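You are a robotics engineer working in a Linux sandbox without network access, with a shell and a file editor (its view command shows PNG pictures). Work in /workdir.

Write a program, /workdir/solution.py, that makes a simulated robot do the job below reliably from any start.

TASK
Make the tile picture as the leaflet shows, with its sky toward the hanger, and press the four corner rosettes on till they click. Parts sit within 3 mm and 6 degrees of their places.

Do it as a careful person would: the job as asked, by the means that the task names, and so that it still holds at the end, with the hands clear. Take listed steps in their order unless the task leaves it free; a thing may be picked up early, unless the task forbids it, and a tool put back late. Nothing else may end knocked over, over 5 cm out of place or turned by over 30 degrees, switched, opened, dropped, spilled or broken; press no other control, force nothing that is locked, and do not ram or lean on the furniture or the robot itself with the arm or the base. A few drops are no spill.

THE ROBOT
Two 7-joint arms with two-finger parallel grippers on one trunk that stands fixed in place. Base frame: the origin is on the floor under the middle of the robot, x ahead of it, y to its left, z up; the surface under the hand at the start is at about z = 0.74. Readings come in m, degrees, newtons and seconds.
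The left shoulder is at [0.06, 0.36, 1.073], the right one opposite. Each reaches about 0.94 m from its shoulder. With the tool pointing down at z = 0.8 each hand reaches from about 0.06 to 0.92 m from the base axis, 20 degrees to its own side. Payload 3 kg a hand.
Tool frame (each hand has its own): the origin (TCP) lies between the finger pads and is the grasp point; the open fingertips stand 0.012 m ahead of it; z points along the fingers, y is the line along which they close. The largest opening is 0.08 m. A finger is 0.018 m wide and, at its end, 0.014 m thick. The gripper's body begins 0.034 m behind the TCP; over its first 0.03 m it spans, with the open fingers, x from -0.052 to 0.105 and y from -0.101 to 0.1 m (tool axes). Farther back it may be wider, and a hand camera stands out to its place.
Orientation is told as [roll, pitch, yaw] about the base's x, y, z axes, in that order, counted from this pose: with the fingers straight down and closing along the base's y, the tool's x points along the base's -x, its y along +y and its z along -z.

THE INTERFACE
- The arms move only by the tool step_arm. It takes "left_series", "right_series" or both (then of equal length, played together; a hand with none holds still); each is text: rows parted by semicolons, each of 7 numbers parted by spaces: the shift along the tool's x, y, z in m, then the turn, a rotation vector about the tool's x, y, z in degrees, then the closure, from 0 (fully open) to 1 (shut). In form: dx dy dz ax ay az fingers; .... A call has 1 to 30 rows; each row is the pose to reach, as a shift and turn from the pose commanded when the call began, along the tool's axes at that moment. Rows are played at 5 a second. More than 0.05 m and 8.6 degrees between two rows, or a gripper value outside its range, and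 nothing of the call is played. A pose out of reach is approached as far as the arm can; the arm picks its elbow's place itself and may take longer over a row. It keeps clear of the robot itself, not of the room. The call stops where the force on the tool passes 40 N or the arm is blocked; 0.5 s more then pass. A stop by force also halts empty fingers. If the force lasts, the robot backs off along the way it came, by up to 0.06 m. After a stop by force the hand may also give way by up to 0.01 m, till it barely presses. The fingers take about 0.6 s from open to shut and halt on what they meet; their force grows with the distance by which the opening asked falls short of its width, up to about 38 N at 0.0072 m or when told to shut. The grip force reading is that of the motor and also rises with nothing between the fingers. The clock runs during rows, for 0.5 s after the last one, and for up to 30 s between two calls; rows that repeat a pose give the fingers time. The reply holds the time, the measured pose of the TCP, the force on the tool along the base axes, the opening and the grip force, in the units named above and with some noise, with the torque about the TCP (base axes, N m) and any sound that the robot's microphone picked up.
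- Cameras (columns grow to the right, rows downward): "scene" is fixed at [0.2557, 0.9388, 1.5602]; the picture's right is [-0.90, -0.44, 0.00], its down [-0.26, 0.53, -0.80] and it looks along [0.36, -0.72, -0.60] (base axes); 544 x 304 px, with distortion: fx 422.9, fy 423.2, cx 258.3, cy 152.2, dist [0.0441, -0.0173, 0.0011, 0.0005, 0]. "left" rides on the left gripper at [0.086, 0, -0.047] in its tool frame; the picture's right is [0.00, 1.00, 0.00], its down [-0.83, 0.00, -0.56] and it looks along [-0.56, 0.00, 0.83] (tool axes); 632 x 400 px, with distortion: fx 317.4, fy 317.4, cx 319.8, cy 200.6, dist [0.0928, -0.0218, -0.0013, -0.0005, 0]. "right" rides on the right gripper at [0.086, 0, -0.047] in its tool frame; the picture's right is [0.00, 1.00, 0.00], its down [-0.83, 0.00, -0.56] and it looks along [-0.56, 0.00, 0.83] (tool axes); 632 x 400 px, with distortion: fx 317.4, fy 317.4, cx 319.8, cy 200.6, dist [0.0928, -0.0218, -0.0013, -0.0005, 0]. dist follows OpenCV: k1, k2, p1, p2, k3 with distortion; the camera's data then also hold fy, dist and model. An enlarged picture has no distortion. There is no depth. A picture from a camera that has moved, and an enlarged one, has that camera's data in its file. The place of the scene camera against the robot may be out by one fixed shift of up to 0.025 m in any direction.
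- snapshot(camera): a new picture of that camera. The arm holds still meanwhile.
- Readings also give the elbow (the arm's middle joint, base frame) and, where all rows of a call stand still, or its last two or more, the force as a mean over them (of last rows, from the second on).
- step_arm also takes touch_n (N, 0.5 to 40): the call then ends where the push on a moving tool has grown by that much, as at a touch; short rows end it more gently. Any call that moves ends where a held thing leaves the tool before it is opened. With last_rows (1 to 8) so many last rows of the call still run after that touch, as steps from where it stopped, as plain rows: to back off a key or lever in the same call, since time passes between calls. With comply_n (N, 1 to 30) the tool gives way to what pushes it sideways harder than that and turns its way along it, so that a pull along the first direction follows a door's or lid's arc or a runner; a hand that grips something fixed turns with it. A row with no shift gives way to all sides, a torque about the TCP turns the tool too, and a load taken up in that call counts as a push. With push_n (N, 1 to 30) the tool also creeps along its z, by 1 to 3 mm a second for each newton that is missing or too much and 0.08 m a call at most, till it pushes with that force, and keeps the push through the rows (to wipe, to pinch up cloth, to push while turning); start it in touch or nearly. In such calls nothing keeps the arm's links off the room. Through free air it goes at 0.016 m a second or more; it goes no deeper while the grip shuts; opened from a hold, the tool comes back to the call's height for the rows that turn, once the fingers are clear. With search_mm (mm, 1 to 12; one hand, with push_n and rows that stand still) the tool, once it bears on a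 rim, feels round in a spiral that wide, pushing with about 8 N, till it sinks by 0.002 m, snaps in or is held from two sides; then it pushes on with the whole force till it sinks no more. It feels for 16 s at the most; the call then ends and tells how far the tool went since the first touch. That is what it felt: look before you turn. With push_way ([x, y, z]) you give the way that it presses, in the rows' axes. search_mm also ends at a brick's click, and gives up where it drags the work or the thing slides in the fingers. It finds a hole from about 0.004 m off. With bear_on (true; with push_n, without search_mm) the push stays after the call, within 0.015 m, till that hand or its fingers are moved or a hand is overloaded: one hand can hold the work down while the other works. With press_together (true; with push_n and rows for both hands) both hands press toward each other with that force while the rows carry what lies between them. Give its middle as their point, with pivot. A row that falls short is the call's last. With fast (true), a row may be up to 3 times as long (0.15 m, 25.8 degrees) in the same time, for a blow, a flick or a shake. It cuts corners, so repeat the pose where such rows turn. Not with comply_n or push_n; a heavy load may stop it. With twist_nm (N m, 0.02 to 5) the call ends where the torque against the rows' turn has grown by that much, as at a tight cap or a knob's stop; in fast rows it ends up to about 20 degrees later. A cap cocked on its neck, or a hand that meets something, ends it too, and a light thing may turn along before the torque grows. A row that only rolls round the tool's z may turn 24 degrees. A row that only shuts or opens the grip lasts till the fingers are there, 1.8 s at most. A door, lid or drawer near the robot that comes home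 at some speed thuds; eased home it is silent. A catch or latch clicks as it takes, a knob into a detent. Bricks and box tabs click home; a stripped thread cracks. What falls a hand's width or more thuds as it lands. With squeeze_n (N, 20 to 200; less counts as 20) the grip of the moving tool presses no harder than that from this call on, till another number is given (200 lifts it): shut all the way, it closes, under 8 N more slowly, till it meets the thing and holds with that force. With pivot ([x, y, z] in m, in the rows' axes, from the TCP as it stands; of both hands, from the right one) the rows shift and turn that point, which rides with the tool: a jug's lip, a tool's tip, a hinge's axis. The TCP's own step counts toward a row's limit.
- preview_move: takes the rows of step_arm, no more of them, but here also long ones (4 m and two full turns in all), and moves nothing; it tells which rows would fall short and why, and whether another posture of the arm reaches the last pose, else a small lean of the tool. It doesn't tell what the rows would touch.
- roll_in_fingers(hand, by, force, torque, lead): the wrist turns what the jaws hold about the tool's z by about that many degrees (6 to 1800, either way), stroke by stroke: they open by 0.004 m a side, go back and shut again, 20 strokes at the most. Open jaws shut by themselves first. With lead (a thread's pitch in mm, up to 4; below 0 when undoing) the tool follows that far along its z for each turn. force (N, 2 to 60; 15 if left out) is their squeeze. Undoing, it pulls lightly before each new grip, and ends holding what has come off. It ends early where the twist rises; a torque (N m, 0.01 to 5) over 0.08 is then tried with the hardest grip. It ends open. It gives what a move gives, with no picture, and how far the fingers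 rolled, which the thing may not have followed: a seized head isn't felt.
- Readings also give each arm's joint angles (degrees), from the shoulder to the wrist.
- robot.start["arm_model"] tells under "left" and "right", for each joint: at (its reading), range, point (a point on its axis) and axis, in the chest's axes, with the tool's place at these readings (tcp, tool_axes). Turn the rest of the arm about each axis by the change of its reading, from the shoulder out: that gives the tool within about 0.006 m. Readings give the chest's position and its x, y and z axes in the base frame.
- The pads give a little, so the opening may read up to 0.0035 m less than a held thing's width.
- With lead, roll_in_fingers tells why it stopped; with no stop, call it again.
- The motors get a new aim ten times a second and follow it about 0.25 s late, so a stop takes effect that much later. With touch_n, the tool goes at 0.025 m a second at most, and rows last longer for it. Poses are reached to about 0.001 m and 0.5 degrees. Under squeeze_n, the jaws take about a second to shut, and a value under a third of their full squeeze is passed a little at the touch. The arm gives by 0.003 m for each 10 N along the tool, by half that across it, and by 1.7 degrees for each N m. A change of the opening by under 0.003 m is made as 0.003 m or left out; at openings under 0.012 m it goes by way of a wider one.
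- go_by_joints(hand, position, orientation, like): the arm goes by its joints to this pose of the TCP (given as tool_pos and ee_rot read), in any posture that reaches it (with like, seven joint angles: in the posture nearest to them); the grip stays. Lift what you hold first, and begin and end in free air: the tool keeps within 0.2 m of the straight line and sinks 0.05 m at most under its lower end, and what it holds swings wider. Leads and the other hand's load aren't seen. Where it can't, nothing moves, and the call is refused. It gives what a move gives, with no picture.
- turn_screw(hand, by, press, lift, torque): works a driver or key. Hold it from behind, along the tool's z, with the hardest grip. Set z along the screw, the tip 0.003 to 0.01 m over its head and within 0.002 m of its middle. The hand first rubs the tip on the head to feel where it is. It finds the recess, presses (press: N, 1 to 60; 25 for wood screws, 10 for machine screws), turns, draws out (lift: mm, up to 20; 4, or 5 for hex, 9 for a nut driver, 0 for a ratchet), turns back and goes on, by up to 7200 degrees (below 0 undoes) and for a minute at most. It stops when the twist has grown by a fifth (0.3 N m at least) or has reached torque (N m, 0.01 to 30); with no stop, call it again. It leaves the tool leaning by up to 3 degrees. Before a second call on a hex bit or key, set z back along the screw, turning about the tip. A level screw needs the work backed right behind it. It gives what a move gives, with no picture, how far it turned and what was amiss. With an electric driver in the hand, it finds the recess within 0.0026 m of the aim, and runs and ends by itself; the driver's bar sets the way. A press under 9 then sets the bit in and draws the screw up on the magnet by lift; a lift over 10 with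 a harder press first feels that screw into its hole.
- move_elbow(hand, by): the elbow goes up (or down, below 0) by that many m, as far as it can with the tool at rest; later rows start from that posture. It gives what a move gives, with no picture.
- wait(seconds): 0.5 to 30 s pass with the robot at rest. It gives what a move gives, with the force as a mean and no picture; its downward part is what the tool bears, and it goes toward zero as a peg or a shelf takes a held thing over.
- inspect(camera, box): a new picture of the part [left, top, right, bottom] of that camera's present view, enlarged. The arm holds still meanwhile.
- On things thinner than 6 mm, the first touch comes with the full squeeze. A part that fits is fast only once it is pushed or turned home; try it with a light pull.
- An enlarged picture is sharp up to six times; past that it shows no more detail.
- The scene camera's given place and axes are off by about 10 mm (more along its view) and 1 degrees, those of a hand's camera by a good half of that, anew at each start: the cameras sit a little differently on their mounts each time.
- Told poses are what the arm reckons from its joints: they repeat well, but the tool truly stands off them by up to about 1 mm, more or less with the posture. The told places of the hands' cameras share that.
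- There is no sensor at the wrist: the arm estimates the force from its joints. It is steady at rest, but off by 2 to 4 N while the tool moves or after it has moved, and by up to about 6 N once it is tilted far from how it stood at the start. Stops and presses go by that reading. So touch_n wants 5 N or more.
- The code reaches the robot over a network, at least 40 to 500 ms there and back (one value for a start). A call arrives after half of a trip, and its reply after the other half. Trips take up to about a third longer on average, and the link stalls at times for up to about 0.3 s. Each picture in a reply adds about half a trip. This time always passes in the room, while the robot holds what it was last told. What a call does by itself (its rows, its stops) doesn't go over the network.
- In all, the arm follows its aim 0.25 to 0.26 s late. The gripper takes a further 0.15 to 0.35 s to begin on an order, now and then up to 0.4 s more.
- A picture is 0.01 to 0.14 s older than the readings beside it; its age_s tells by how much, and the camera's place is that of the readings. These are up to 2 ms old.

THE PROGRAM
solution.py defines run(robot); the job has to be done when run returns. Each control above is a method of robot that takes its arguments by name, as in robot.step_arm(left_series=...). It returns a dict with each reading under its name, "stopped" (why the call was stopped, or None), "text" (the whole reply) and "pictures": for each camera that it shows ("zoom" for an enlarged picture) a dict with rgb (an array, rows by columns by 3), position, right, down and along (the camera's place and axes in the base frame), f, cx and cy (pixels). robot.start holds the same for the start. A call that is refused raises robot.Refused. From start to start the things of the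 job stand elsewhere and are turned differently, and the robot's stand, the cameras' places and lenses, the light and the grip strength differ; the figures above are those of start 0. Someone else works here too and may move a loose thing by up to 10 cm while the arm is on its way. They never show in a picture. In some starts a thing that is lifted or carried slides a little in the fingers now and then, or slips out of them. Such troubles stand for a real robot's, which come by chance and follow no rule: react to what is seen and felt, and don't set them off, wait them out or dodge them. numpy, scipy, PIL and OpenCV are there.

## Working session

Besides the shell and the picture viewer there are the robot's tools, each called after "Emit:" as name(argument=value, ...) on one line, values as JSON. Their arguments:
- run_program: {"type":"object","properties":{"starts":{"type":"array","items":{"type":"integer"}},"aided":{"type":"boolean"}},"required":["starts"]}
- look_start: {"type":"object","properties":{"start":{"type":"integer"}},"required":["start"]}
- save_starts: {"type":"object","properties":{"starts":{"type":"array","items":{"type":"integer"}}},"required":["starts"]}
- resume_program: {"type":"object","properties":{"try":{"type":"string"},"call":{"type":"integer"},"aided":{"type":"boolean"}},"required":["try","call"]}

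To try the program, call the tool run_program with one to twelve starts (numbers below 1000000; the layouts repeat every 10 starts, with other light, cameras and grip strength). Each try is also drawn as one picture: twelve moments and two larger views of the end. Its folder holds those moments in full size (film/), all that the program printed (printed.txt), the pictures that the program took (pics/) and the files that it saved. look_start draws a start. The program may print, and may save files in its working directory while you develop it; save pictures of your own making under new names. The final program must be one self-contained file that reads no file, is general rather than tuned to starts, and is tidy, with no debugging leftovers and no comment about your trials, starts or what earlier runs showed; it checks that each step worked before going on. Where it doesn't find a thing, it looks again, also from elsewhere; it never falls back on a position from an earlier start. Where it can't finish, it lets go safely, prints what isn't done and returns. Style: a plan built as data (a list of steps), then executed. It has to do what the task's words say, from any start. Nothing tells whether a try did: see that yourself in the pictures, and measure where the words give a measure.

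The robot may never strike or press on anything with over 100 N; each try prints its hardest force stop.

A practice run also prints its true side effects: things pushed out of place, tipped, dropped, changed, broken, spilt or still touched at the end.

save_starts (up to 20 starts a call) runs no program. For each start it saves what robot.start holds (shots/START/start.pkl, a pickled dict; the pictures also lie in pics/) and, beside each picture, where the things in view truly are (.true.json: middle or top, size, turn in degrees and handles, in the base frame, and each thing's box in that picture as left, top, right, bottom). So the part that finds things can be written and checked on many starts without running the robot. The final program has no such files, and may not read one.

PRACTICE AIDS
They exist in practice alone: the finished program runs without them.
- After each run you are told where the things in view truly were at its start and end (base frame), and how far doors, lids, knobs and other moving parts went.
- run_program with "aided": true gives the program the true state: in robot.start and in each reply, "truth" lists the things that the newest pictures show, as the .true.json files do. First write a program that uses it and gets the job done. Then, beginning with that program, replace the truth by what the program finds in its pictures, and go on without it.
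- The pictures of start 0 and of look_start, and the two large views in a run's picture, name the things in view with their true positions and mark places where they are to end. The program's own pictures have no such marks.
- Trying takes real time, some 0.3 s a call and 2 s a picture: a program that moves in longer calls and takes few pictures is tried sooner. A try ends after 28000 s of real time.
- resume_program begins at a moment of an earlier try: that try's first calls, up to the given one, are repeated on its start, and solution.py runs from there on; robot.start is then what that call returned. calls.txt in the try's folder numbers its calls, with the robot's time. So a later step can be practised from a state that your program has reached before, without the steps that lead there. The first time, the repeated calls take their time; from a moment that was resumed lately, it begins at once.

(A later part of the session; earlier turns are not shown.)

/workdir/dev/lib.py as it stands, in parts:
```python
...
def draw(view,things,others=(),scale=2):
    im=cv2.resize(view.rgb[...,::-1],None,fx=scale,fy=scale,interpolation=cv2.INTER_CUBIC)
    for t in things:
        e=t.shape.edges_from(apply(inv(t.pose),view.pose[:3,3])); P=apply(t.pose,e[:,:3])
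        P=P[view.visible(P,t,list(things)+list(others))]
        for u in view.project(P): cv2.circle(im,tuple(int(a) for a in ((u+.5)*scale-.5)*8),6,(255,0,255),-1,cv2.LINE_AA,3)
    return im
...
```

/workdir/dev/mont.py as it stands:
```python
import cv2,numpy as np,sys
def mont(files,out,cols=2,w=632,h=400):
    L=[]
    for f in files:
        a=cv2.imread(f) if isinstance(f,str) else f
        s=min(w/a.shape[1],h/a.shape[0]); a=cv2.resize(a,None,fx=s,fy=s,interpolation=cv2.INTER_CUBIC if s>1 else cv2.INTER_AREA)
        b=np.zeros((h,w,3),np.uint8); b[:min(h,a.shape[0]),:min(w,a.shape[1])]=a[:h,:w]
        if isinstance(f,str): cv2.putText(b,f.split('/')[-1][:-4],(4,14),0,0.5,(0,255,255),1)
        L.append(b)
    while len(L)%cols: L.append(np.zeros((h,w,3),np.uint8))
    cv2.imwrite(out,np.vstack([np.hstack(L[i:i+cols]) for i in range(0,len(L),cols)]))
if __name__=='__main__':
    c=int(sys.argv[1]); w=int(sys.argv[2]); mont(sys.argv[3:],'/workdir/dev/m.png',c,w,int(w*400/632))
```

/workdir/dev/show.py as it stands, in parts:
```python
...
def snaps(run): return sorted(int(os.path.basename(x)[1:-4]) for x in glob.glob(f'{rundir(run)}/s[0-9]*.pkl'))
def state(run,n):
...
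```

Emit:
run_program(starts=[5,7,11,14,16,18,20,21,22,23,25,27], aided=true)

```text
start 5: the program ran to its end; ended at 647 s after 241 calls; force stops 0; side effects: none; picture: runs/016_start5/film.png
truly, at the start (base frame, m): backing board middle [0.698, -0.056, 0.751], turned 172.0 degrees; sun tile middle [0.932, 0.336, 0.745], turned -4.0 degrees; palm tile middle [0.711, 0.385, 0.745], turned -92.0 degrees; cloud tile middle [0.764, 0.208, 0.745], turned 96.0 degrees; boat tile middle [0.794, 0.353, 0.745], turned 126.0 degrees; trunk tile middle [0.651, 0.474, 0.745], turned 64.0 degrees; hut tile middle [0.854, 0.453, 0.745], turned -65.0 degrees; long frame rail middle [0.615, -0.354, 0.749], turned 79.0 degrees; long frame rail middle [0.544, 0.042, 0.749], turned -83.0 degrees; short frame rail middle [0.833, -0.343, 0.749], turned 75.0 degrees; short frame rail middle [0.546, -0.253, 0.749], turned -94.0 degrees; corner rosette middle [0.623, 0.097, 0.756], turned 35.0 degrees; corner rosette middle [0.788, 0.099, 0.756], turned 8.0 degrees; corner rosette middle [0.592, 0.323, 0.756], turned 20.0 degrees; corner rosette middle [0.851, 0.045, 0.756], turned 114.0 degrees
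truly, at the end (base frame, m): backing board middle [0.674, -0.111, 0.751], turned 174.0 degrees; sun tile middle [0.721, -0.13, 0.756], turned 174.0 degrees; palm tile middle [0.673, -0.125, 0.756], turned 173.0 degrees; cloud tile middle [0.626, -0.118, 0.756], turned 174.0 degrees; boat tile middle [0.724, -0.082, 0.756], turned 174.0 degrees; trunk tile middle [0.652, 0.473, 0.745], turned 64.0 degrees; hut tile middle [0.854, 0.453, 0.745], turned -65.0 degrees; long frame rail middle [0.615, -0.354, 0.749], turned 79.0 degrees; long frame rail middle [0.544, 0.042, 0.749], turned -83.0 degrees; short frame rail middle [0.833, -0.343, 0.749], turned 75.0 degrees; short frame rail middle [0.546, -0.253, 0.749], turned -94.0 degrees; corner rosette middle [0.623, 0.097, 0.756], turned 35.0 degrees; corner rosette middle [0.788, 0.099, 0.756], turned 8.0 degrees; corner rosette middle [0.592, 0.323, 0.756], turned 20.0 degrees; corner rosette middle [0.851, 0.045, 0.756], turned 114.0 degrees
trunk tile: the trunk tile left the fingers
trunk tile: the trunk tile is not where it was
trunk tile: the trunk tile is not where it was
trunk tile: the trunk tile is not where it was
trunk tile: the trunk tile is not where it was
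trunk tile: the trunk tile is not where it was
trunk tile: the trunk tile is not where it was
trunk tile: the trunk tile is not where it was
Not done: trunk tile, hut tile, top rail, bottom rail, left rail, right rail, top left rosette, top right rosette, bottom left rosette, bottom right rosette.
real 1086 s, cpu 158 s left: ['trunk tile', 'hut tile', 'top rail', 'bottom rail', 'left rail', 'right rail', 'top left rosette', 'top right rosette', 'bottom left rosette', 'bottom right rosette']

start 7: the program ran to its end; ended at 1110 s after 444 calls; force stops 0; side effects: none; picture: runs/016_start7/film.png
truly, at the start (base frame, m): backing board middle [0.798, -0.111, 0.751], turned 41.0 degrees; sun tile middle [0.614, -0.04, 0.745], turned -9.0 degrees; palm tile middle [0.651, 0.271, 0.745], turned 21.0 degrees; cloud tile middle [0.571, 0.272, 0.745], turned 165.0 degrees; boat tile middle [0.654, 0.105, 0.745], turned -81.0 degrees; trunk tile middle [0.724, 0.444, 0.745], turned -119.0 degrees; hut tile middle [0.803, 0.29, 0.745], turned -24.0 degrees; long frame rail middle [0.611, -0.211, 0.749], turned 75.0 degrees; long frame rail middle [0.634, -0.372, 0.749], turned 47.0 degrees; short frame rail middle [0.834, -0.282, 0.749], turned 168.0 degrees; short frame rail middle [0.863, -0.422, 0.749], turned -154.0 degrees; corner rosette middle [0.681, 0.352, 0.756], turned -64.0 degrees; corner rosette middle [0.782, 0.099, 0.756], turned 32.0 degrees; corner rosette middle [0.8, 0.205, 0.756], turned 151.0 degrees; corner rosette middle [0.903, 0.21, 0.756], turned -136.0 degrees
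truly, at the end (base frame, m): backing board middle [0.686, -0.156, 0.751], turned 38.0 degrees; sun tile middle [0.639, -0.175, 0.756], turned 37.0 degrees; palm tile middle [0.677, -0.146, 0.756], turned 37.0 degrees; cloud tile middle [0.716, -0.116, 0.756], turned 37.0 degrees; boat tile middle [0.668, -0.213, 0.756], turned 38.0 degrees; trunk tile middle [0.706, -0.184, 0.756], turned 37.0 degrees; hut tile middle [0.745, -0.154, 0.756], turned 37.0 degrees; long frame rail middle [0.727, -0.21, 0.762], turned -142.0 degrees; long frame rail middle [0.657, -0.119, 0.762], turned 38.0 degrees; short frame rail middle [0.628, -0.214, 0.762], turned 128.0 degrees; short frame rail middle [0.757, -0.114, 0.762], turned -53.0 degrees; corner rosette middle [0.591, -0.169, 0.769], turned -140.0 degrees; corner rosette middle [0.722, -0.067, 0.769], turned -53.0 degrees; corner rosette middle [0.663, -0.262, 0.769], turned -53.0 degrees; corner rosette middle [0.794, -0.16, 0.769], turned 38.0 degrees
cloud tile: the cloud tile is not where it was
right rail: the right rail did not go down into its place
The picture is made and its rosettes have clicked.
real 1670 s, cpu 138 s left: []

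start 11: the program ran to its end; ended at 1197 s after 511 calls; force stops 0; side effects: none; picture: runs/016_start11/film.png
truly, at the start (base frame, m): backing board middle [0.753, -0.077, 0.751], turned -22.0 degrees; sun tile middle [0.869, 0.105, 0.745], turned -141.0 degrees; palm tile middle [0.579, 0.097, 0.745], turned -73.0 degrees; cloud tile middle [0.693, 0.149, 0.745], turned 134.0 degrees; boat tile middle [0.718, 0.253, 0.745], turned 157.0 degrees; trunk tile middle [0.782, 0.075, 0.745], turned -4.0 degrees; hut tile middle [0.558, -0.019, 0.745], turned 156.0 degrees; long frame rail middle [0.585, -0.154, 0.749], turned 102.0 degrees; long frame rail middle [0.644, -0.39, 0.749], turned -70.0 degrees; short frame rail middle [0.9, -0.446, 0.749], turned -168.0 degrees; short frame rail middle [0.744, -0.281, 0.749], turned -3.0 degrees; corner rosette middle [0.597, 0.346, 0.756], turned 90.0 degrees; corner rosette middle [0.728, 0.433, 0.756], turned -22.0 degrees; corner rosette middle [0.903, 0.257, 0.756], turned -33.0 degrees; corner rosette middle [0.582, 0.224, 0.756], turned 172.0 degrees
truly, at the end (base frame, m): backing board middle [0.723, -0.069, 0.751], turned -69.0 degrees; boat tile middle [0.673, -0.036, 0.756], turned -69.0 degrees; trunk tile middle [0.69, -0.081, 0.756], turned -69.0 degrees; hut tile middle [0.707, -0.126, 0.756], turned -69.0 degrees; long frame rail middle [0.66, -0.094, 0.762], turned 111.0 degrees; short frame rail middle [0.741, -0.15, 0.762], turned -159.0 degrees; short frame rail middle [0.683, 0.003, 0.762], turned 21.0 degrees; corner rosette middle [0.542, 0.33, 0.756], turned 110.0 degrees; corner rosette middle [0.628, -0.017, 0.769], turned 111.0 degrees; corner rosette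 middle [0.797, -0.13, 0.769], turned -159.0 degrees
sun tile: the board is not where it was
cloud tile: the cloud tile left the fingers
top right rosette: the rosette is not where it was
top right rosette: the rosette left the fingers
bottom left rosette: the rosette left the fingers
bottom left rosette: the rosette left the fingers
bottom right rosette: there is no way to move the rosette
bottom right rosette: there is no way to move the rosette
bottom right rosette: there is no way to move the rosette
bottom right rosette: there is no way to move the rosette
bottom right rosette: there is no way to move the rosette
bottom right rosette: there is no way to move the rosette
bottom right rosette: there is no way to move the rosette
bottom right rosette: there is no way to move the rosette
Not done: bottom right rosette.
real 1843 s, cpu 269 s left: ['bottom right rosette']

start 14: the program ran to its end; ended at 891 s after 402 calls; force stops 0; side effects: none; picture: runs/016_start14/film.png
truly, at the start (base frame, m): backing board middle [0.728, -0.172, 0.751], turned 92.0 degrees; sun tile middle [0.835, 0.139, 0.745], turned -41.0 degrees; palm tile middle [0.747, 0.037, 0.745], turned -32.0 degrees; cloud tile middle [0.784, 0.271, 0.745], turned 46.0 degrees; boat tile middle [0.613, 0.003, 0.745], turned 48.0 degrees; trunk tile middle [0.61, 0.111, 0.745], turned 2.0 degrees; hut tile middle [0.722, 0.371, 0.745], turned -152.0 degrees; long frame rail middle [0.688, -0.373, 0.749], turned -32.0 degrees; long frame rail middle [0.577, -0.187, 0.749], turned -69.0 degrees; short frame rail middle [0.854, -0.396, 0.749], turned 168.0 degrees; short frame rail middle [0.783, -0.507, 0.749], turned -158.0 degrees; corner rosette middle [0.913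, 0.142, 0.756], turned 66.0 degrees; corner rosette middle [0.89, -0.103, 0.756], turned -127.0 degrees; corner rosette middle [0.653, 0.26, 0.756], turned -39.0 degrees; corner rosette middle [0.626, 0.184, 0.756], turned -9.0 degrees
truly, at the end (base frame, m): backing board middle [0.707, -0.173, 0.751], turned 93.0 degrees; sun tile middle [0.697, -0.223, 0.756], turned 93.0 degrees; palm tile middle [0.694, -0.175, 0.756], turned 93.0 degrees; cloud tile middle [0.691, -0.126, 0.756], turned 93.0 degrees; boat tile middle [0.745, -0.22, 0.756], turned 93.0 degrees; trunk tile middle [0.742, -0.172, 0.756], turned 93.0 degrees; hut tile middle [0.739, -0.124, 0.756], turned 94.0 degrees; long frame rail middle [0.661, -0.176, 0.762], turned 94.0 degrees; long frame rail middle [0.775, -0.169, 0.762], turned -86.0 degrees; short frame rail middle [0.713, -0.091, 0.762], turned 4.0 degrees; short frame rail middle [0.723, -0.254, 0.762], turned -176.0 degrees; corner rosette middle [0.772, -0.086, 0.769], turned -85.0 degrees; corner rosette middle [0.782, -0.252, 0.769], turned 94.0 degrees; corner rosette middle [0.655, -0.093, 0.769], turned -176.0 degrees; corner rosette middle [0.664, -0.259, 0.769], turned -175.0 degrees
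sun tile: the sun tile is not where it was
palm tile: the palm tile has to be taken anew
bottom right rosette: the rosette is not where it was
The picture is made and its rosettes have clicked.
real 1444 s, cpu 147 s left: []

start 16: the program ran to its end; ended at 906 s after 399 calls; force stops 0; side effects: none; picture: runs/016_start16/film.png
truly, at the start (base frame, m): backing board middle [0.807, -0.113, 0.751], turned -137.0 degrees; sun tile middle [0.685, 0.337, 0.745], turned 28.0 degrees; palm tile middle [0.767, 0.294, 0.745], turned -69.0 degrees; cloud tile middle [0.852, 0.065, 0.745], turned 165.0 degrees; boat tile middle [0.767, 0.389, 0.745], turned 46.0 degrees; trunk tile middle [0.623, 0.05, 0.745], turned -137.0 degrees; hut tile middle [0.575, 0.151, 0.745], turned 40.0 degrees; long frame rail middle [0.618, -0.148, 0.749], turned 61.0 degrees; long frame rail middle [0.767, -0.447, 0.749], turned 120.0 degrees; short frame rail middle [0.792, -0.304, 0.749], turned -178.0 degrees; short frame rail middle [0.589, -0.296, 0.749], turned -158.0 degrees; corner rosette middle [0.657, 0.165, 0.756], turned 160.0 degrees; corner rosette middle [0.794, 0.219, 0.756], turned 88.0 degrees; corner rosette middle [0.896, 0.385, 0.756], turned -146.0 degrees; corner rosette middle [0.804, 0.161, 0.756], turned -12.0 degrees
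truly, at the end (base frame, m): backing board middle [0.706, -0.157, 0.751], turned -144.0 degrees; sun tile middle [0.753, -0.139, 0.756], turned -143.0 degrees; palm tile middle [0.714, -0.168, 0.756], turned -143.0 degrees; cloud tile middle [0.676, -0.197, 0.756], turned -143.0 degrees; boat tile middle [0.725, -0.1, 0.756], turned -143.0 degrees; trunk tile middle [0.686, -0.129, 0.756], turned -143.0 degrees; hut tile middle [0.648, -0.158, 0.756], turned -144.0 degrees; long frame rail middle [0.666, -0.102, 0.762], turned 37.0 degrees; long frame rail middle [0.734, -0.195, 0.762], turned -144.0 degrees; short frame rail middle [0.634, -0.197, 0.762], turned 126.0 degrees; short frame rail middle [0.765, -0.1, 0.762], turned -54.0 degrees; corner rosette middle [0.801, -0.146, 0.769], turned 125.0 degrees; corner rosette middle [0.731, -0.052, 0.769], turned -54.0 degrees; corner rosette middle [0.597, -0.15, 0.769], turned 125.0 degrees; corner rosette middle [0.667, -0.245, 0.769], turned 127.0 degrees
The picture is made and its rosettes have clicked.
real 1419 s, cpu 124 s left: []

start 18: the program ran to its end; ended at 778 s after 324 calls; force stops 0; side effects: none; picture: runs/016_start18/film.png
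truly, at the start (base frame, m): backing board middle [0.705, 0.056, 0.751], turned 55.0 degrees; sun tile middle [0.545, 0.239, 0.745], turned -94.0 degrees; palm tile middle [0.893, 0.338, 0.745], turned -117.0 degrees; cloud tile middle [0.735, 0.239, 0.745], turned 14.0 degrees; boat tile middle [0.667, 0.397, 0.745], turned -106.0 degrees; trunk tile middle [0.619, 0.495, 0.745], turned -136.0 degrees; hut tile middle [0.616, 0.313, 0.745], turned -91.0 degrees; long frame rail middle [0.612, -0.297, 0.749], turned 92.0 degrees; long frame rail middle [0.792, -0.22, 0.749], turned 153.0 degrees; short frame rail middle [0.782, -0.328, 0.749], turned 69.0 degrees; short frame rail middle [0.756, -0.115, 0.749], turned 28.0 degrees; corner rosette middle [0.928, 0.425, 0.756], turned -118.0 degrees; corner rosette middle [0.747, 0.321, 0.756], turned -173.0 degrees; corner rosette middle [0.864, 0.013, 0.756], turned -4.0 degrees; corner rosette middle [0.832, 0.441, 0.756], turned 23.0 degrees; leaflet middle [1.027, 0.031, 0.873], turned -94.0 degrees
truly, at the end (base frame, m): backing board middle [0.678, 0.054, 0.751], turned 69.0 degrees; sun tile middle [0.648, 0.013, 0.756], turned 69.0 degrees; palm tile middle [0.665, 0.057, 0.756], turned 69.0 degrees; cloud tile middle [0.682, 0.102, 0.756], turned 69.0 degrees; boat tile middle [0.693, -0.005, 0.756], turned 69.0 degrees; trunk tile middle [0.71, 0.04, 0.756], turned 69.0 degrees; hut tile middle [0.727, 0.085, 0.756], turned 69.0 degrees; long frame rail middle [0.635, 0.071, 0.762], turned 69.0 degrees; long frame rail middle [0.742, 0.03, 0.762], turned -110.0 degrees; short frame rail middle [0.659, -0.027, 0.762], turned 159.0 degrees; short frame rail middle [0.717, 0.126, 0.762], turned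 -21.0 degrees; corner rosette middle [0.773, 0.106, 0.769], turned 159.0 degrees; corner rosette middle [0.604, -0.007, 0.769], turned 70.0 degrees; corner rosette middle [0.714, -0.049, 0.769], turned -112.0 degrees; corner rosette middle [0.663, 0.148, 0.769], turned 158.0 degrees
The picture is made and its rosettes have clicked.
real 1244 s, cpu 119 s left: []

start 20: the program ran to its end; ended at 785 s after 381 calls; force stops 0; side effects: none; picture: runs/016_start20/film.png
truly, at the start (base frame, m): backing board middle [0.718, -0.069, 0.751], turned 85.0 degrees; sun tile middle [0.865, 0.121, 0.745], turned -25.0 degrees; palm tile middle [0.702, 0.337, 0.745], turned -150.0 degrees; cloud tile middle [0.848, 0.269, 0.745], turned 88.0 degrees; boat tile middle [0.76, 0.082, 0.745], turned 179.0 degrees; trunk tile middle [0.799, 0.398, 0.745], turned 105.0 degrees; hut tile middle [0.698, 0.196, 0.745], turned -26.0 degrees; long frame rail middle [0.695, -0.288, 0.749], turned 93.0 degrees; long frame rail middle [0.602, -0.39, 0.749], turned -47.0 degrees; short frame rail middle [0.762, -0.315, 0.749], turned 81.0 degrees; short frame rail middle [0.846, -0.319, 0.749], turned -49.0 degrees; corner rosette middle [0.766, 0.249, 0.756], turned -117.0 degrees; corner rosette middle [0.582, -0.012, 0.756], turned -156.0 degrees; corner rosette middle [0.599, 0.275, 0.756], turned 87.0 degrees; corner rosette middle [0.857, -0.106, 0.756], turned -123.0 degrees
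truly, at the end (base frame, m): backing board middle [0.687, -0.075, 0.751], turned 99.0 degrees; sun tile middle [0.682, -0.125, 0.756], turned 99.0 degrees; palm tile middle [0.674, -0.078, 0.756], turned 99.0 degrees; cloud tile middle [0.666, -0.03, 0.756], turned 99.0 degrees; boat tile middle [0.729, -0.118, 0.756], turned 99.0 degrees; trunk tile middle [0.722, -0.071, 0.756], turned 99.0 degrees; hut tile middle [0.714, -0.023, 0.756], turned 99.0 degrees; long frame rail middle [0.641, -0.083, 0.762], turned 99.0 degrees; long frame rail middle [0.755, -0.064, 0.762], turned -81.0 degrees; short frame rail middle [0.71, -0.154, 0.762], turned -171.0 degrees; short frame rail middle [0.685, 0.007, 0.762], turned 9.0 degrees; corner rosette middle [0.627, 0.0, 0.769], turned 99.0 degrees; corner rosette middle [0.653, -0.165, 0.769], turned 10.0 degrees; corner rosette middle [0.743, 0.018, 0.769], turned -171.0 degrees; corner rosette middle [0.769, -0.146, 0.769], turned -81.0 degrees
right rail: the short rail left the fingers
top right rosette: the top right rosette did not go down into its place
The picture is made and its rosettes have clicked.
real 1354 s, cpu 128 s left: []

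start 21: the program ran to its end; ended at 874 s after 279 calls; force stops 0; side effects: none; picture: runs/016_start21/film.png
truly, at the start (base frame, m): backing board middle [0.753, -0.077, 0.751], turned -22.0 degrees; sun tile middle [0.869, 0.105, 0.745], turned -141.0 degrees; palm tile middle [0.579, 0.097, 0.745], turned -73.0 degrees; cloud tile middle [0.693, 0.149, 0.745], turned 134.0 degrees; boat tile middle [0.718, 0.253, 0.745], turned 157.0 degrees; trunk tile middle [0.782, 0.075, 0.745], turned -4.0 degrees; hut tile middle [0.558, -0.019, 0.745], turned 156.0 degrees; long frame rail middle [0.585, -0.154, 0.749], turned 102.0 degrees; long frame rail middle [0.644, -0.39, 0.749], turned -70.0 degrees; short frame rail middle [0.9, -0.446, 0.749], turned -168.0 degrees; short frame rail middle [0.744, -0.281, 0.749], turned -3.0 degrees; corner rosette middle [0.597, 0.346, 0.756], turned 90.0 degrees; corner rosette middle [0.728, 0.433, 0.756], turned -22.0 degrees; corner rosette middle [0.903, 0.257, 0.756], turned -33.0 degrees; corner rosette middle [0.582, 0.224, 0.756], turned 172.0 degrees
truly, at the end (base frame, m): backing board middle [0.711, -0.091, 0.751], turned -63.0 degrees; sun tile middle [0.701, -0.041, 0.756], turned -63.0 degrees; palm tile middle [0.722, -0.084, 0.756], turned -63.0 degrees; cloud tile middle [0.743, -0.127, 0.756], turned -63.0 degrees; boat tile middle [0.658, -0.063, 0.756], turned -63.0 degrees; trunk tile middle [0.745, -0.003, 0.754], turned -36.0 degrees; hut tile middle [0.558, -0.019, 0.745], turned 156.0 degrees; long frame rail middle [0.585, -0.154, 0.749], turned 102.0 degrees; long frame rail middle [0.644, -0.39, 0.749], turned -70.0 degrees; short frame rail middle [0.9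, -0.446, 0.749], turned -168.0 degrees; short frame rail middle [0.744, -0.281, 0.749], turned -3.0 degrees; corner rosette middle [0.597, 0.346, 0.756], turned 90.0 degrees; corner rosette middle [0.728, 0.433, 0.756], turned -22.0 degrees; corner rosette middle [0.903, 0.257, 0.756], turned -33.0 degrees; corner rosette middle [0.582, 0.224, 0.756], turned 172.0 degrees
boat tile: the fingers did not close on the boat tile
trunk tile: the trunk tile left the fingers
trunk tile: the trunk tile is not where it was
trunk tile: the trunk tile is not where it was
trunk tile: the trunk tile is not where it was
trunk tile: the trunk tile is not where it was
trunk tile: the trunk tile is not where it was
trunk tile: the trunk tile is not where it was
trunk tile: the trunk tile is not where it was
Not done: trunk tile, hut tile, top rail, bottom rail, left rail, right rail, top left rosette, top right rosette, bottom left rosette, bottom right rosette.
real 1409 s, cpu 312 s left: ['trunk tile', 'hut tile', 'top rail', 'bottom rail', 'left rail', 'right rail', 'top left rosette', 'top right rosette', 'bottom left rosette', 'bottom right rosette']

start 22: the program ran to its end; ended at 730 s after 344 calls; force stops 0; side effects: none; picture: runs/016_start22/film.png
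truly, at the start (base frame, m): backing board middle [0.812, -0.152, 0.751], turned -90.0 degrees; sun tile middle [0.667, -0.432, 0.745], turned 132.0 degrees; palm tile middle [0.844, 0.161, 0.745], turned -98.0 degrees; cloud tile middle [0.696, 0.237, 0.745], turned 91.0 degrees; boat tile middle [0.626, 0.02, 0.745], turned -162.0 degrees; trunk tile middle [0.683, -0.06, 0.745], turned -168.0 degrees; hut tile middle [0.835, 0.043, 0.745], turned -88.0 degrees; long frame rail middle [0.59, -0.289, 0.749], turned 120.0 degrees; long frame rail middle [0.764, -0.495, 0.749], turned -98.0 degrees; short frame rail middle [0.581, -0.453, 0.749], turned 103.0 degrees; short frame rail middle [0.715, -0.626, 0.749], turned 154.0 degrees; corner rosette middle [0.76, 0.009, 0.756], turned -1.0 degrees; corner rosette middle [0.741, 0.165, 0.756], turned 159.0 degrees; corner rosette middle [0.631, 0.102, 0.756], turned 173.0 degrees; corner rosette middle [0.629, 0.208, 0.756], turned 133.0 degrees
truly, at the end (base frame, m): backing board middle [0.758, -0.205, 0.751], turned -78.0 degrees; sun tile middle [0.76, -0.154, 0.756], turned -77.0 degrees; palm tile middle [0.771, -0.201, 0.756], turned -77.0 degrees; cloud tile middle [0.781, -0.248, 0.756], turned -78.0 degrees; boat tile middle [0.713, -0.165, 0.756], turned -77.0 degrees; trunk tile middle [0.724, -0.211, 0.756], turned -77.0 degrees; hut tile middle [0.734, -0.259, 0.756], turned -78.0 degrees; long frame rail middle [0.691, -0.219, 0.762], turned 102.0 degrees; long frame rail middle [0.803, -0.195, 0.762], turned -78.0 degrees; short frame rail middle [0.729, -0.127, 0.762], turned 12.0 degrees; short frame rail middle [0.764, -0.287, 0.762], turned -168.0 degrees; corner rosette middle [0.822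, -0.276, 0.769], turned -78.0 degrees; corner rosette middle [0.672, -0.139, 0.769], turned 102.0 degrees; corner rosette middle [0.707, -0.301, 0.769], turned -167.0 degrees
The picture is made and its rosettes have clicked.
real 1338 s, cpu 125 s left: []

start 23: the program ran to its end; ended at 804 s after 362 calls; force stops 0; side effects: none; picture: runs/016_start23/film.png
truly, at the start (base frame, m): backing board middle [0.776, -0.19, 0.751], turned -91.0 degrees; sun tile middle [0.824, 0.134, 0.745], turned 117.0 degrees; palm tile middle [0.872, 0.238, 0.745], turned -126.0 degrees; cloud tile middle [0.671, 0.332, 0.745], turned -158.0 degrees; boat tile middle [0.657, 0.073, 0.745], turned -163.0 degrees; trunk tile middle [0.753, 0.232, 0.745], turned 165.0 degrees; hut tile middle [0.677, -0.022, 0.745], turned -71.0 degrees; long frame rail middle [0.618, -0.469, 0.749], turned -60.0 degrees; long frame rail middle [0.598, -0.179, 0.749], turned -71.0 degrees; short frame rail middle [0.624, -0.297, 0.749], turned 23.0 degrees; short frame rail middle [0.799, -0.411, 0.749], turned -138.0 degrees; corner rosette middle [0.738, 0.099, 0.756], turned 175.0 degrees; corner rosette middle [0.67, 0.195, 0.756], turned -59.0 degrees; corner rosette middle [0.653, 0.255, 0.756], turned -67.0 degrees; corner rosette middle [0.589, -0.053, 0.756], turned 9.0 degrees
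truly, at the end (base frame, m): backing board middle [0.753, -0.197, 0.751], turned -77.0 degrees; sun tile middle [0.755, -0.146, 0.756], turned -77.0 degrees; palm tile middle [0.765, -0.193, 0.756], turned -77.0 degrees; cloud tile middle [0.776, -0.24, 0.756], turned -78.0 degrees; boat tile middle [0.708, -0.157, 0.756], turned -77.0 degrees; trunk tile middle [0.718, -0.204, 0.756], turned -77.0 degrees; hut tile middle [0.729, -0.251, 0.756], turned -78.0 degrees; long frame rail middle [0.685, -0.213, 0.762], turned 103.0 degrees; long frame rail middle [0.797, -0.187, 0.762], turned -77.0 degrees; short frame rail middle [0.723, -0.12, 0.762], turned 13.0 degrees; short frame rail middle [0.76, -0.28, 0.762], turned -167.0 degrees; corner rosette middle [0.818, -0.268, 0.769], turned 13.0 degrees; corner rosette middle [0.666, -0.132, 0.769], turned -168.0 degrees; corner rosette middle [0.703, -0.294, 0.769], turned 104.0 degrees; corner rosette middle [0.78, -0.106, 0.769], turned 14.0 degrees
trunk tile: the trunk tile left the fingers
The picture is made and its rosettes have clicked.
real 1298 s, cpu 131 s left: []

start 25: the program ran to its end; ended at 1008 s after 431 calls; force stops 0; side effects: none; picture: runs/016_start25/film.png
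truly, at the start (base frame, m): backing board middle [0.698, -0.056, 0.751], turned 172.0 degrees; sun tile middle [0.932, 0.336, 0.745], turned -4.0 degrees; palm tile middle [0.711, 0.385, 0.745], turned -92.0 degrees; cloud tile middle [0.764, 0.208, 0.745], turned 96.0 degrees; boat tile middle [0.794, 0.352, 0.745], turned 126.0 degrees; trunk tile middle [0.651, 0.474, 0.745], turned 63.0 degrees; hut tile middle [0.854, 0.453, 0.745], turned -65.0 degrees; long frame rail middle [0.615, -0.354, 0.749], turned 79.0 degrees; long frame rail middle [0.544, 0.042, 0.749], turned -83.0 degrees; short frame rail middle [0.833, -0.343, 0.749], turned 75.0 degrees; short frame rail middle [0.546, -0.253, 0.749], turned -94.0 degrees; corner rosette middle [0.623, 0.097, 0.756], turned 35.0 degrees; corner rosette middle [0.788, 0.099, 0.756], turned 8.0 degrees; corner rosette middle [0.592, 0.323, 0.756], turned 20.0 degrees; corner rosette middle [0.851, 0.045, 0.756], turned 114.0 degrees
truly, at the end (base frame, m): backing board middle [0.671, -0.111, 0.751], turned 170.0 degrees; sun tile middle [0.717, -0.132, 0.756], turned 170.0 degrees; palm tile middle [0.669, -0.124, 0.756], turned 170.0 degrees; cloud tile middle [0.622, -0.116, 0.756], turned 170.0 degrees; boat tile middle [0.725, -0.085, 0.756], turned 170.0 degrees; trunk tile middle [0.677, -0.076, 0.756], turned 170.0 degrees; hut tile middle [0.63, -0.069, 0.756], turned 170.0 degrees; long frame rail middle [0.683, -0.044, 0.762], turned -9.0 degrees; long frame rail middle [0.664, -0.156, 0.762], turned 171.0 degrees; short frame rail middle [0.592, -0.086, 0.762], turned 81.0 degrees; short frame rail middle [0.754, -0.113, 0.762], turned -100.0 degrees; corner rosette middle [0.745, -0.172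, 0.769], turned -100.0 degrees; corner rosette middle [0.765, -0.055, 0.769], turned 81.0 degrees; corner rosette middle [0.581, -0.144, 0.769], turned -100.0 degrees; corner rosette middle [0.601, -0.028, 0.769], turned -15.0 degrees
boat tile: the boat tile left the fingers
trunk tile: the fingers met something over the trunk tile
trunk tile: the trunk tile left the fingers
trunk tile: the trunk tile left the fingers
trunk tile: the trunk tile left the fingers
top right rosette: the rosette left the fingers
The picture is made and its rosettes have clicked.
real 1618 s, cpu 222 s left: []

start 27: the program ran to its end; ended at 314 s after 124 calls; force stops 0; side effects: rail top is still touched; picture: runs/016_start27/film.png
truly, at the start (base frame, m): backing board middle [0.798, -0.111, 0.751], turned 41.0 degrees; sun tile middle [0.614, -0.04, 0.745], turned -9.0 degrees; palm tile middle [0.651, 0.271, 0.745], turned 21.0 degrees; cloud tile middle [0.571, 0.272, 0.745], turned 165.0 degrees; boat tile middle [0.654, 0.105, 0.745], turned -81.0 degrees; trunk tile middle [0.724, 0.444, 0.745], turned -119.0 degrees; hut tile middle [0.803, 0.29, 0.745], turned -24.0 degrees; long frame rail middle [0.611, -0.211, 0.749], turned 75.0 degrees; long frame rail middle [0.634, -0.372, 0.749], turned 47.0 degrees; short frame rail middle [0.834, -0.282, 0.749], turned 168.0 degrees; short frame rail middle [0.863, -0.422, 0.749], turned -154.0 degrees; corner rosette middle [0.681, 0.352, 0.756], turned -64.0 degrees; corner rosette middle [0.782, 0.099, 0.756], turned 32.0 degrees; corner rosette middle [0.8, 0.205, 0.756], turned 151.0 degrees; corner rosette middle [0.903, 0.21, 0.756], turned -136.0 degrees
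truly, at the end (base frame, m): backing board middle [0.798, -0.111, 0.751], turned 41.0 degrees; sun tile middle [0.614, -0.04, 0.745], turned -9.0 degrees; palm tile middle [0.651, 0.271, 0.745], turned 21.0 degrees; cloud tile middle [0.571, 0.272, 0.745], turned 165.0 degrees; boat tile middle [0.654, 0.105, 0.745], turned -81.0 degrees; trunk tile middle [0.724, 0.444, 0.745], turned -119.0 degrees; hut tile middle [0.803, 0.29, 0.745], turned -24.0 degrees; long frame rail middle [0.705, -0.532, 0.765], turned 0.0 degrees; long frame rail middle [0.634, -0.372, 0.749], turned 47.0 degrees; short frame rail middle [0.834, -0.282, 0.749], turned 168.0 degrees; short frame rail middle [0.863, -0.422, 0.749], turned -154.0 degrees; corner rosette middle [0.681, 0.352, 0.756], turned -64.0 degrees; corner rosette middle [0.782, 0.099, 0.756], turned 32.0 degrees; corner rosette middle [0.8, 0.205, 0.756], turned 151.0 degrees; corner rosette middle [0.903, 0.21, 0.756], turned -136.0 degrees
sun tile: the long rail cannot be made out in the fingers
sun tile: the long rail cannot be made out in the fingers
sun tile: the long rail cannot be made out in the fingers
sun tile: the long rail cannot be made out in the fingers
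sun tile: the long rail cannot be made out in the fingers
sun tile: the long rail cannot be made out in the fingers
sun tile: the long rail cannot be made out in the fingers
sun tile: the long rail cannot be made out in the fingers
withdrawing: the long rail cannot be made out in the fingers
Not done: sun tile, palm tile, cloud tile, boat tile, trunk tile, hut tile, top rail, bottom rail, left rail, right rail, top left rosette, top right rosette, bottom left rosette, bottom right rosette.
real 790 s, cpu 114 s left: ['sun tile', 'palm tile', 'cloud tile', 'boat tile', 'trunk tile', 'hut tile', 'top rail', 'bottom rail', 'left rail', 'right rail', 'top left rosette', 'top right rosette', 'bottom left rosette', 'bottom right rosette']
```

```bash
cd /workdir/runs; for s in 5 11 20 21 23 25; do echo "=== $s"; grep -B4 "left the fingers" 016_start$s/log.txt | grep -v "^--" | grep -v "snapshot" | cut -c1-250 | sed 's/J \[[^]]*\]//' ; done | head -80
```

```text
=== 5
   #153 416.4 l 3  [652.0, 472.8, 756.2] [0.1, -0.3, -116.8] F [-0.3, -0.7, 1.3] gap 47.1  
< take ('trunk tile', 'left', [0.0, -0.0, 16.4, 0.0, -0.0, 180.0], 47.1) 1.1s
> seat left
   #154 417.9 l 20  [651.9, 467.8, 794.5] [0.3, -0.1, -115.8] F [1.4, 0.1, -0.5] gap 37.0  ['stopped in row 5 (left hand): the held thing left the tool; the commanded pose is now the measured one']
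!! TROUBLE seat the trunk tile left the fingers
=== 11
   #132 334.4 r 3  [658.9, 124.3, 755.6] [-0.1, 0.3, 119.7] F [0.1, -1.3, 1.2] gap 47.3  
< take ('cloud tile', 'right', [12.9, 0.0, 16.0, 0.0, -0.0, 0.0], 47.300000000000004) 0.8s
> seat right
   #133 336.3 r 20  [668.2, 100.5, 789.0] [0.1, 0.2, 101.3] F [0.3, 0.0, 1.7] gap 14.3  ['stopped in row 7 (right hand): the held thing left the tool; the commanded pose is now the measured one']
!! TROUBLE seat the cloud tile left the fingers
   #313 719.2 l 3  [837.8, 320.5, 773.8] [-0.1, 0.0, -61.7] F [0.5, 1.1, 1.5] gap 27.3  
< take ('rosette', 'left', [-0.4, 0.2, 31.9, 0.0, -0.0, 150.0], 27.3) 1.3s
> set_down [650.0, 126.9, 740.1, 0.0, 0.0, 60.0]
   #314 721.8 l 18  [756.6, 237.2, 789.8] [0.0, 0.0, -99.8] F [1.8, 1.5, -0.5] gap 0.0  ['stopped in row 10 (left hand): the held thing left the tool; the commanded pose is now the measured one']
!! TROUBLE set_down the rosette left the fingers
   #360 824.7 l 3  [596.2, 347.2, 774.0] [-0.1, -0.1, -29.7] F [0.3, 2.7, 1.4] gap 27.3  
< take ('rosette', 'left', [0.1, 0.2, 32.0, 0.0, 0.0, -120.0], 27.3) 1.1s
> seat left
   #361 826.1 l 20  [595.3, 347.5, 813.6] [-0.1, -0.1, -29.7] F [1.5, 2.4, 0.0] gap 0.0  ['stopped in row 4 (left hand): the held thing left the tool; the commanded pose is now the measured one']
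!! TROUBLE seat the rosette left the fingers
   #390 925.0 l 3  [727.4, 434.4, 774.1] [-0.1, -0.2, -51.3] F [1.4, 1.4, 2.3] gap 27.3  
< take ('rosette', 'left', [0.1, -0.0, 32.3, -0.0, 0.0, -30.0], 27.3) 1.1s
> seat left
   #391 928.5 l 20  [677.0, 211.8, 815.2] [0.1, 0.1, -119.4] F [-0.7, 2.2, -1.1] gap 0.0  ['stopped in row 15 (left hand): the held thing left the tool; the commanded pose is now the measured one']
!! TROUBLE seat the rosette left the fingers
=== 20
   #213 450.0 r 3  [846.5, -318.5, 761.5] [-0.1, 0.1, -49.1] F [0.8, 0.0, -1.9] gap 22.5  
< take ('short rail', 'right', [0.3, -1.5, 21.9, 0.0, -0.0, 0.0], 22.5) 0.7s
> seat right
   #214 452.3 r 20  [797.8, -221.3, 802.9] [-0.1, 0.1, -31.3] F [-0.1, -0.3, -2.0] gap 0.0  ['stopped in row 9 (right hand): the held thing left the tool; the commanded pose is now the measured one']
!! TROUBLE seat the short rail left the fingers
=== 21
   #176 485.4 l 3  [782.2, 75.5, 757.8] [0.0, 0.0, -94.4] F [1.6, 0.4, -0.8] gap 46.8  
< take ('trunk tile', 'left', [-0.0, -0.1, 17.4, 0.0, -0.0, -90.0], 46.800000000000004) 1.1s
> seat left
   #177 488.1 l 14  [720.1, -34.3, 795.8] [-0.1, -0.3, -130.2] F [1.1, 0.8, -0.3] gap 9.6  ['stopped in row 10 (left hand): the held thing left the tool; the commanded pose is now the measured one']
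!! TROUBLE seat the trunk tile left the fingers
=== 23
   #162 380.7 r 3  [664.6, 111.8, 758.0] [-0.3, 0.1, 90.2] F [-1.5, -0.4, 0.9] gap 47.0  
< take ('trunk tile', 'right', [0.0, 0.0, 17.2, 0.0, -0.0, -90.0], 47.0) 0.9s
> seat right
   #163 382.1 r 20  [666.1, 103.0, 793.4] [-0.2, 0.3, 93.1] F [-3.6, 0.8, 0.6] gap 18.6  ['stopped in row 4 (right hand): the held thing left the tool; the commanded pose is now the measured one']
!! TROUBLE seat the trunk tile left the fingers
=== 25
   #124 331.6 l 3  [793.9, 351.9, 756.0] [-0.1, 0.4, -54.2] F [-0.7, 0.4, 1.3] gap 46.7  
< take ('boat tile', 'left', [0.0, -0.0, 15.8, 0.0, -0.0, 180.0], 46.699999999999996) 1.9s
> set_down [605.0, 171.7, 739.4, 0.0, 0.0, 120.0]
   #125 333.1 l 14  [780.7, 339.9, 767.6] [0.0, 0.3, -54.6] F [0.0, 0.9, 0.6] gap 0.0  ['stopped in row 5 (left hand): the held thing left the tool; the commanded pose is now the measured one']
!! TROUBLE set_down the boat tile left the fingers
   #183 469.8 l 3  [616.5, 510.4, 757.5] [-0.1, -0.2, -119.1] F [-0.2, -0.5, -0.4] gap 46.7  
< take ('trunk tile', 'left', [0.6, -0.0, 17.1, 0.0, -0.0, 180.0], 46.699999999999996) 1.0s
> seat left
   #184 473.4 l 20  [647.5, 207.2, 799.5] [0.1, 0.0, -61.6] F [-0.6, 1.0, -1.5] gap 0.0  ['stopped in row 14 (left hand): the held thing left the tool; the commanded pose is now the measured one']
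!! TROUBLE seat the trunk tile left the fingers
   #199 512.5 l 3  [644.4, 250.4, 757.9] [-0.1, -0.1, -70.9] F [-0.6, 1.2, 1.2] gap 46.7  
< take ('trunk tile', 'left', [-0.1, 0.0, 17.6, 0.0, -0.0, 180.0], 46.699999999999996) 1.0s
> seat left
   #200 513.8 l 20  [644.2, 249.0, 799.7] [0.1, -0.3, -70.9] F [0.1, -0.7, 0.4] gap 36.7  ['stopped in row 5 (left hand): the held thing left the tool; the commanded pose is now the measured one']
!! TROUBLE seat the trunk tile left the fingers
   #215 553.5 l 3  [644.3, 249.2, 758.0] [0.0, -0.3, -71.1] F [0.4, -0.9, 0.2] gap 46.7  
< take ('trunk tile', 'left', [-0.0, 0.0, 17.6, 0.0, -0.0, 180.0], 46.699999999999996) 1.0s
> seat left
   #216 556.8 l 20  [670.8, -12.1, 799.9] [0.4, 0.0, -20.3] F [-0.6, 0.2, 1.3] gap 0.0  ['stopped in row 14 (left hand): the held thing left the tool; the commanded pose is now the measured one']
!! TROUBLE seat the trunk tile left the fingers
   #343 816.7 l 3  [591.6, 323.6, 773.3] [-0.1, -0.2, -39.4] F [0.1, -0.9, -0.4] gap 27.2  
< take ('rosette', 'left', [0.2, 0.1, 32.0, 0.0, -0.0, 30.0], 27.2) 1.2s
> seat left
   #344 820.2 l 20  [587.2, 77.7, 812.2] [0.0, -0.2, -101.0] F [1.7, -1.0, -0.9] gap 0.0  ['stopped in row 14 (left hand): the held thing left the tool; the commanded pose is now the measured one']
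!! TROUBLE seat the rosette left the fingers
```

```bash
cd /workdir/runs; f(){ cut -c1-${2:-230} | sed 's/J \[[^]]*\]//'; }; echo == 5; grep -A45 "TROUBLE seat the trunk tile left" 016_start5/log.txt | grep -v "step_arm\|#[0-9]* [0-9.]* [lr]" | f; echo == 27;  grep -B14 -m1 "cannot be made" 016_start27/log.txt | f
```

```text
== 5
!! TROUBLE seat the trunk tile left the fingers
   #157 snapshot {'camera': 'left'}
   #159 snapshot {'camera': 'left'}
   #162 snapshot {'camera': 'right'}
   #164 snapshot {'camera': 'right'}
< confirm board True [0.86, 0.74] [675.3, -101.6, 739.2, -0.0, -0.2, 173.7]
< take_stock (True, 739.46, [('right', [3.89, 3.13, -1.8, 0.25, 0.1, 0.12]), ('left', [1.5, 5.53, -1.01, 0.15, 0.15, 0.19])], 'missing', [], [('board', [675.3, -101.6, 739.2, -0.0, -0.2, 173.7]), ('sun tile', [721.4, -131.7, 749.8
> advance ======== trunk tile
> take trunk tile
   #167 snapshot {'camera': 'left'}
< confirm trunk tile False [0.21, 0.33] [650.4, 466.3, 776.1, 0.5, 4.7, 64.4]
!! TROUBLE take the trunk tile is not where it was
   #169 snapshot {'camera': 'left'}
   #171 snapshot {'camera': 'left'}
   #174 snapshot {'camera': 'right'}
   #176 snapshot {'camera': 'right'}
< confirm board True [0.87, 0.74] [675.4, -101.3, 739.3, -0.1, -0.1, 173.7]
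< take_stock (True, 739.46, [('right', [3.89, 3.13, -1.8, 0.25, 0.1, 0.12]), ('left', [1.5, 5.53, -1.01, 0.15, 0.15, 0.19])], 'missing', [], [('board', [675.4, -101.3, 739.3, -0.1, -0.1, 173.7]), ('sun tile', [721.5, -131.4, 749.9
> advance ======== trunk tile
> take trunk tile
   #179 snapshot {'camera': 'left'}
< confirm trunk tile False [0.2, 0.31] [649.7, 465.3, 775.4, 0.8, 11.2, 64.3]
!! TROUBLE take the trunk tile is not where it was
   #181 snapshot {'camera': 'left'}
   #183 snapshot {'camera': 'left'}
   #186 snapshot {'camera': 'right'}
== 27
> move_part long rail
> take long rail
   #30 106.8 r 20  [609.6, -208.0, 821.7] [0.0, -0.5, 64.7] F [0.9, 0.2, 0.1] gap 41.0  
   #31 108.0 r 3  [610.8, -211.5, 816.1] [-0.1, 0.0, 75.0] F [1.6, 0.3, 0.1] gap 41.0  
   #32 snapshot {'camera': 'right'}
< confirm long rail True [0.89, 0.81] [609.6, -210.1, 739.2, -0.1, 0.2, 75.0]
   #33 110.5 r 4  [610.8, -210.3, 774.4] [0.0, 0.0, 75.0] F [0.0, 0.3, -0.5] gap 41.0  
   #34 112.5 r 7 {'touch_n': 10} [610.7, -210.7, 761.4] [0.0, 0.5, 75.0] F [1.1, -0.3, 0.0] gap 41.0  
   #35 114.2 r 3  [610.7, -210.8, 761.4] [0.0, 0.5, 74.9] F [1.3, -0.6, 0.4] gap 22.6  
< take ('long rail', 'right', [-0.6, -1.5, 22.2, 0.0, -0.0, 0.0], 22.599999999999998) 2.2s
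> set_down [725.0, -380.8, 739.7, 0.0, 0.0, 60.0]
   #36 117.8 r 15  [726.1, -382.2, 787.1] [0.1, 0.0, 60.0] F [-1.0, -0.1, 2.6] gap 22.6  
   #37 snapshot {'camera': 'right'}
  TRUTH {'name': 'long frame rail', 'centre': [0.763, -0.322, 0.775], 'yaw': 58.0, 'tilt': 1, 'foot_top_z': [0.766, 0.785]}
!! TROUBLE measure_hold the long rail cannot be made out in the fingers
```

```bash
cd /workdir/dev; export OMP_NUM_THREADS=1 OPENBLAS_NUM_THREADS=1; python3 - <<'E'
from show import *
ims=[]
for run,n in (('16_27',37),('16_5',159),('16_5',167),('16_21',snaps('16_21')[-1])):
    v,w,held,tool,h=state(run,n); im=draw(v,w.things+([held] if held else [])); cv2.putText(im,run+' '+str(n),(4,24),0,0.9,(0,255,255),2); ims.append(im)
mont(ims,'m.png',2,790,500)
E
cd ../runs; f(){ cut -c1-${1:-230} | sed 's/J \[[^]]*\]//'; }; grep -A40 "TROUBLE seat the trunk tile left" 016_start21/log.txt | grep -v "step_arm\|#[0-9]* [0-9.]* [lr]" | f | head -14; grep -B12 -m1 "did not close" 016_start21/log.txt | f
```

```text
!! TROUBLE seat the trunk tile left the fingers
   #180 snapshot {'camera': 'left'}
  TRUTH {'name': 'trunk tile', 'centre': [0.745, -0.003, 0.754], 'yaw': -36.0, 'tilt': 18, 'foot_top_z': [0.74, 0.769]}
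   #182 snapshot {'camera': 'left'}
   #185 snapshot {'camera': 'right'}
   #187 snapshot {'camera': 'right'}
< confirm trunk tile False [0.37, 0.4] [720.1, -34.3, 778.4, -0.3, 0.1, -40.2]
< confirm hut tile False [0.83, 0.5] [556.6, -19.3, 739.9, 0.0, 0.0, 156.2]
< confirm board True [0.75, 0.7] [701.6, -97.0, 739.6, 0.1, -0.1, -63.0]
< take_stock (False, 739.87, [('right', [1.29, -5.28, -7.31, 0.01, 0.26, -0.66]), ('left', [-4.52, 1.37, 8.0, -0.22, 0.19, -0.05])], 'missing', ['hut tile'], [('board', [701.6, -97.0, 739.6, 0.1, -0.1, -63.0]), ('sun tile', [700.7
   #190 snapshot {'camera': 'left'}
< confirm board True [0.77, 0.69] [701.5, -97.0, 739.7, 0.0, -0.3, -63.0]
< take_stock (True, 739.87, [('right', [1.29, -5.28, -7.31, 0.01, 0.26, -0.66]), ('left', [-4.52, 1.37, 8.0, -0.22, 0.19, -0.05])], 'missing', [], [('board', [701.5, -97.0, 739.7, 0.0, -0.3, -63.0]), ('sun tile', [700.5, -42.1, 75
> advance ======== trunk tile
< sits ('cloud tile', True, 0.96, [-0.43, -2.74, -0.0], 0.0, 0.0) 0.1s
> advance ======== boat tile
> take boat tile
   #137 372.1 r 16  [619.1, -529.5, 1029.9] [0.1, 0.2, -0.3] F [-1.0, 0.4, 0.8] gap 53.3  
   #138 376.8 l 19  [712.7, 240.0, 812.7] [0.0, -0.1, -112.7] F [1.1, 1.0, -0.1] gap 66.0  
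   #139 snapshot {'camera': 'left'}
< confirm boat tile True [0.95, 0.67] [717.7, 252.4, 740.4, 0.0, -0.0, 157.4]
   #140 379.9 l 4  [712.3, 240.2, 767.7] [0.0, -0.1, -112.6] F [1.6, 0.9, 1.3] gap 66.0  
   #141 381.9 l 6 {'touch_n': 10} [712.5, 240.8, 757.5] [0.0, -0.1, -112.6] F [1.3, 0.0, 1.5] gap 66.0  
   #142 384.2 l 3  [712.5, 240.6, 757.0] [0.0, -0.1, -112.6] F [1.3, 0.1, 1.9] gap 0.0  
   #143 386.0 l 3  [712.5, 240.6, 757.0] [0.0, -0.1, -112.6] F [1.2, 0.2, 1.8] gap 65.4  
   #144 387.7 l 4  [712.3, 240.9, 812.3] [-0.1, -0.1, -112.6] F [1.0, -0.2, -1.4] gap 65.4  
!! TROUBLE take the fingers did not close on the boat tile
```

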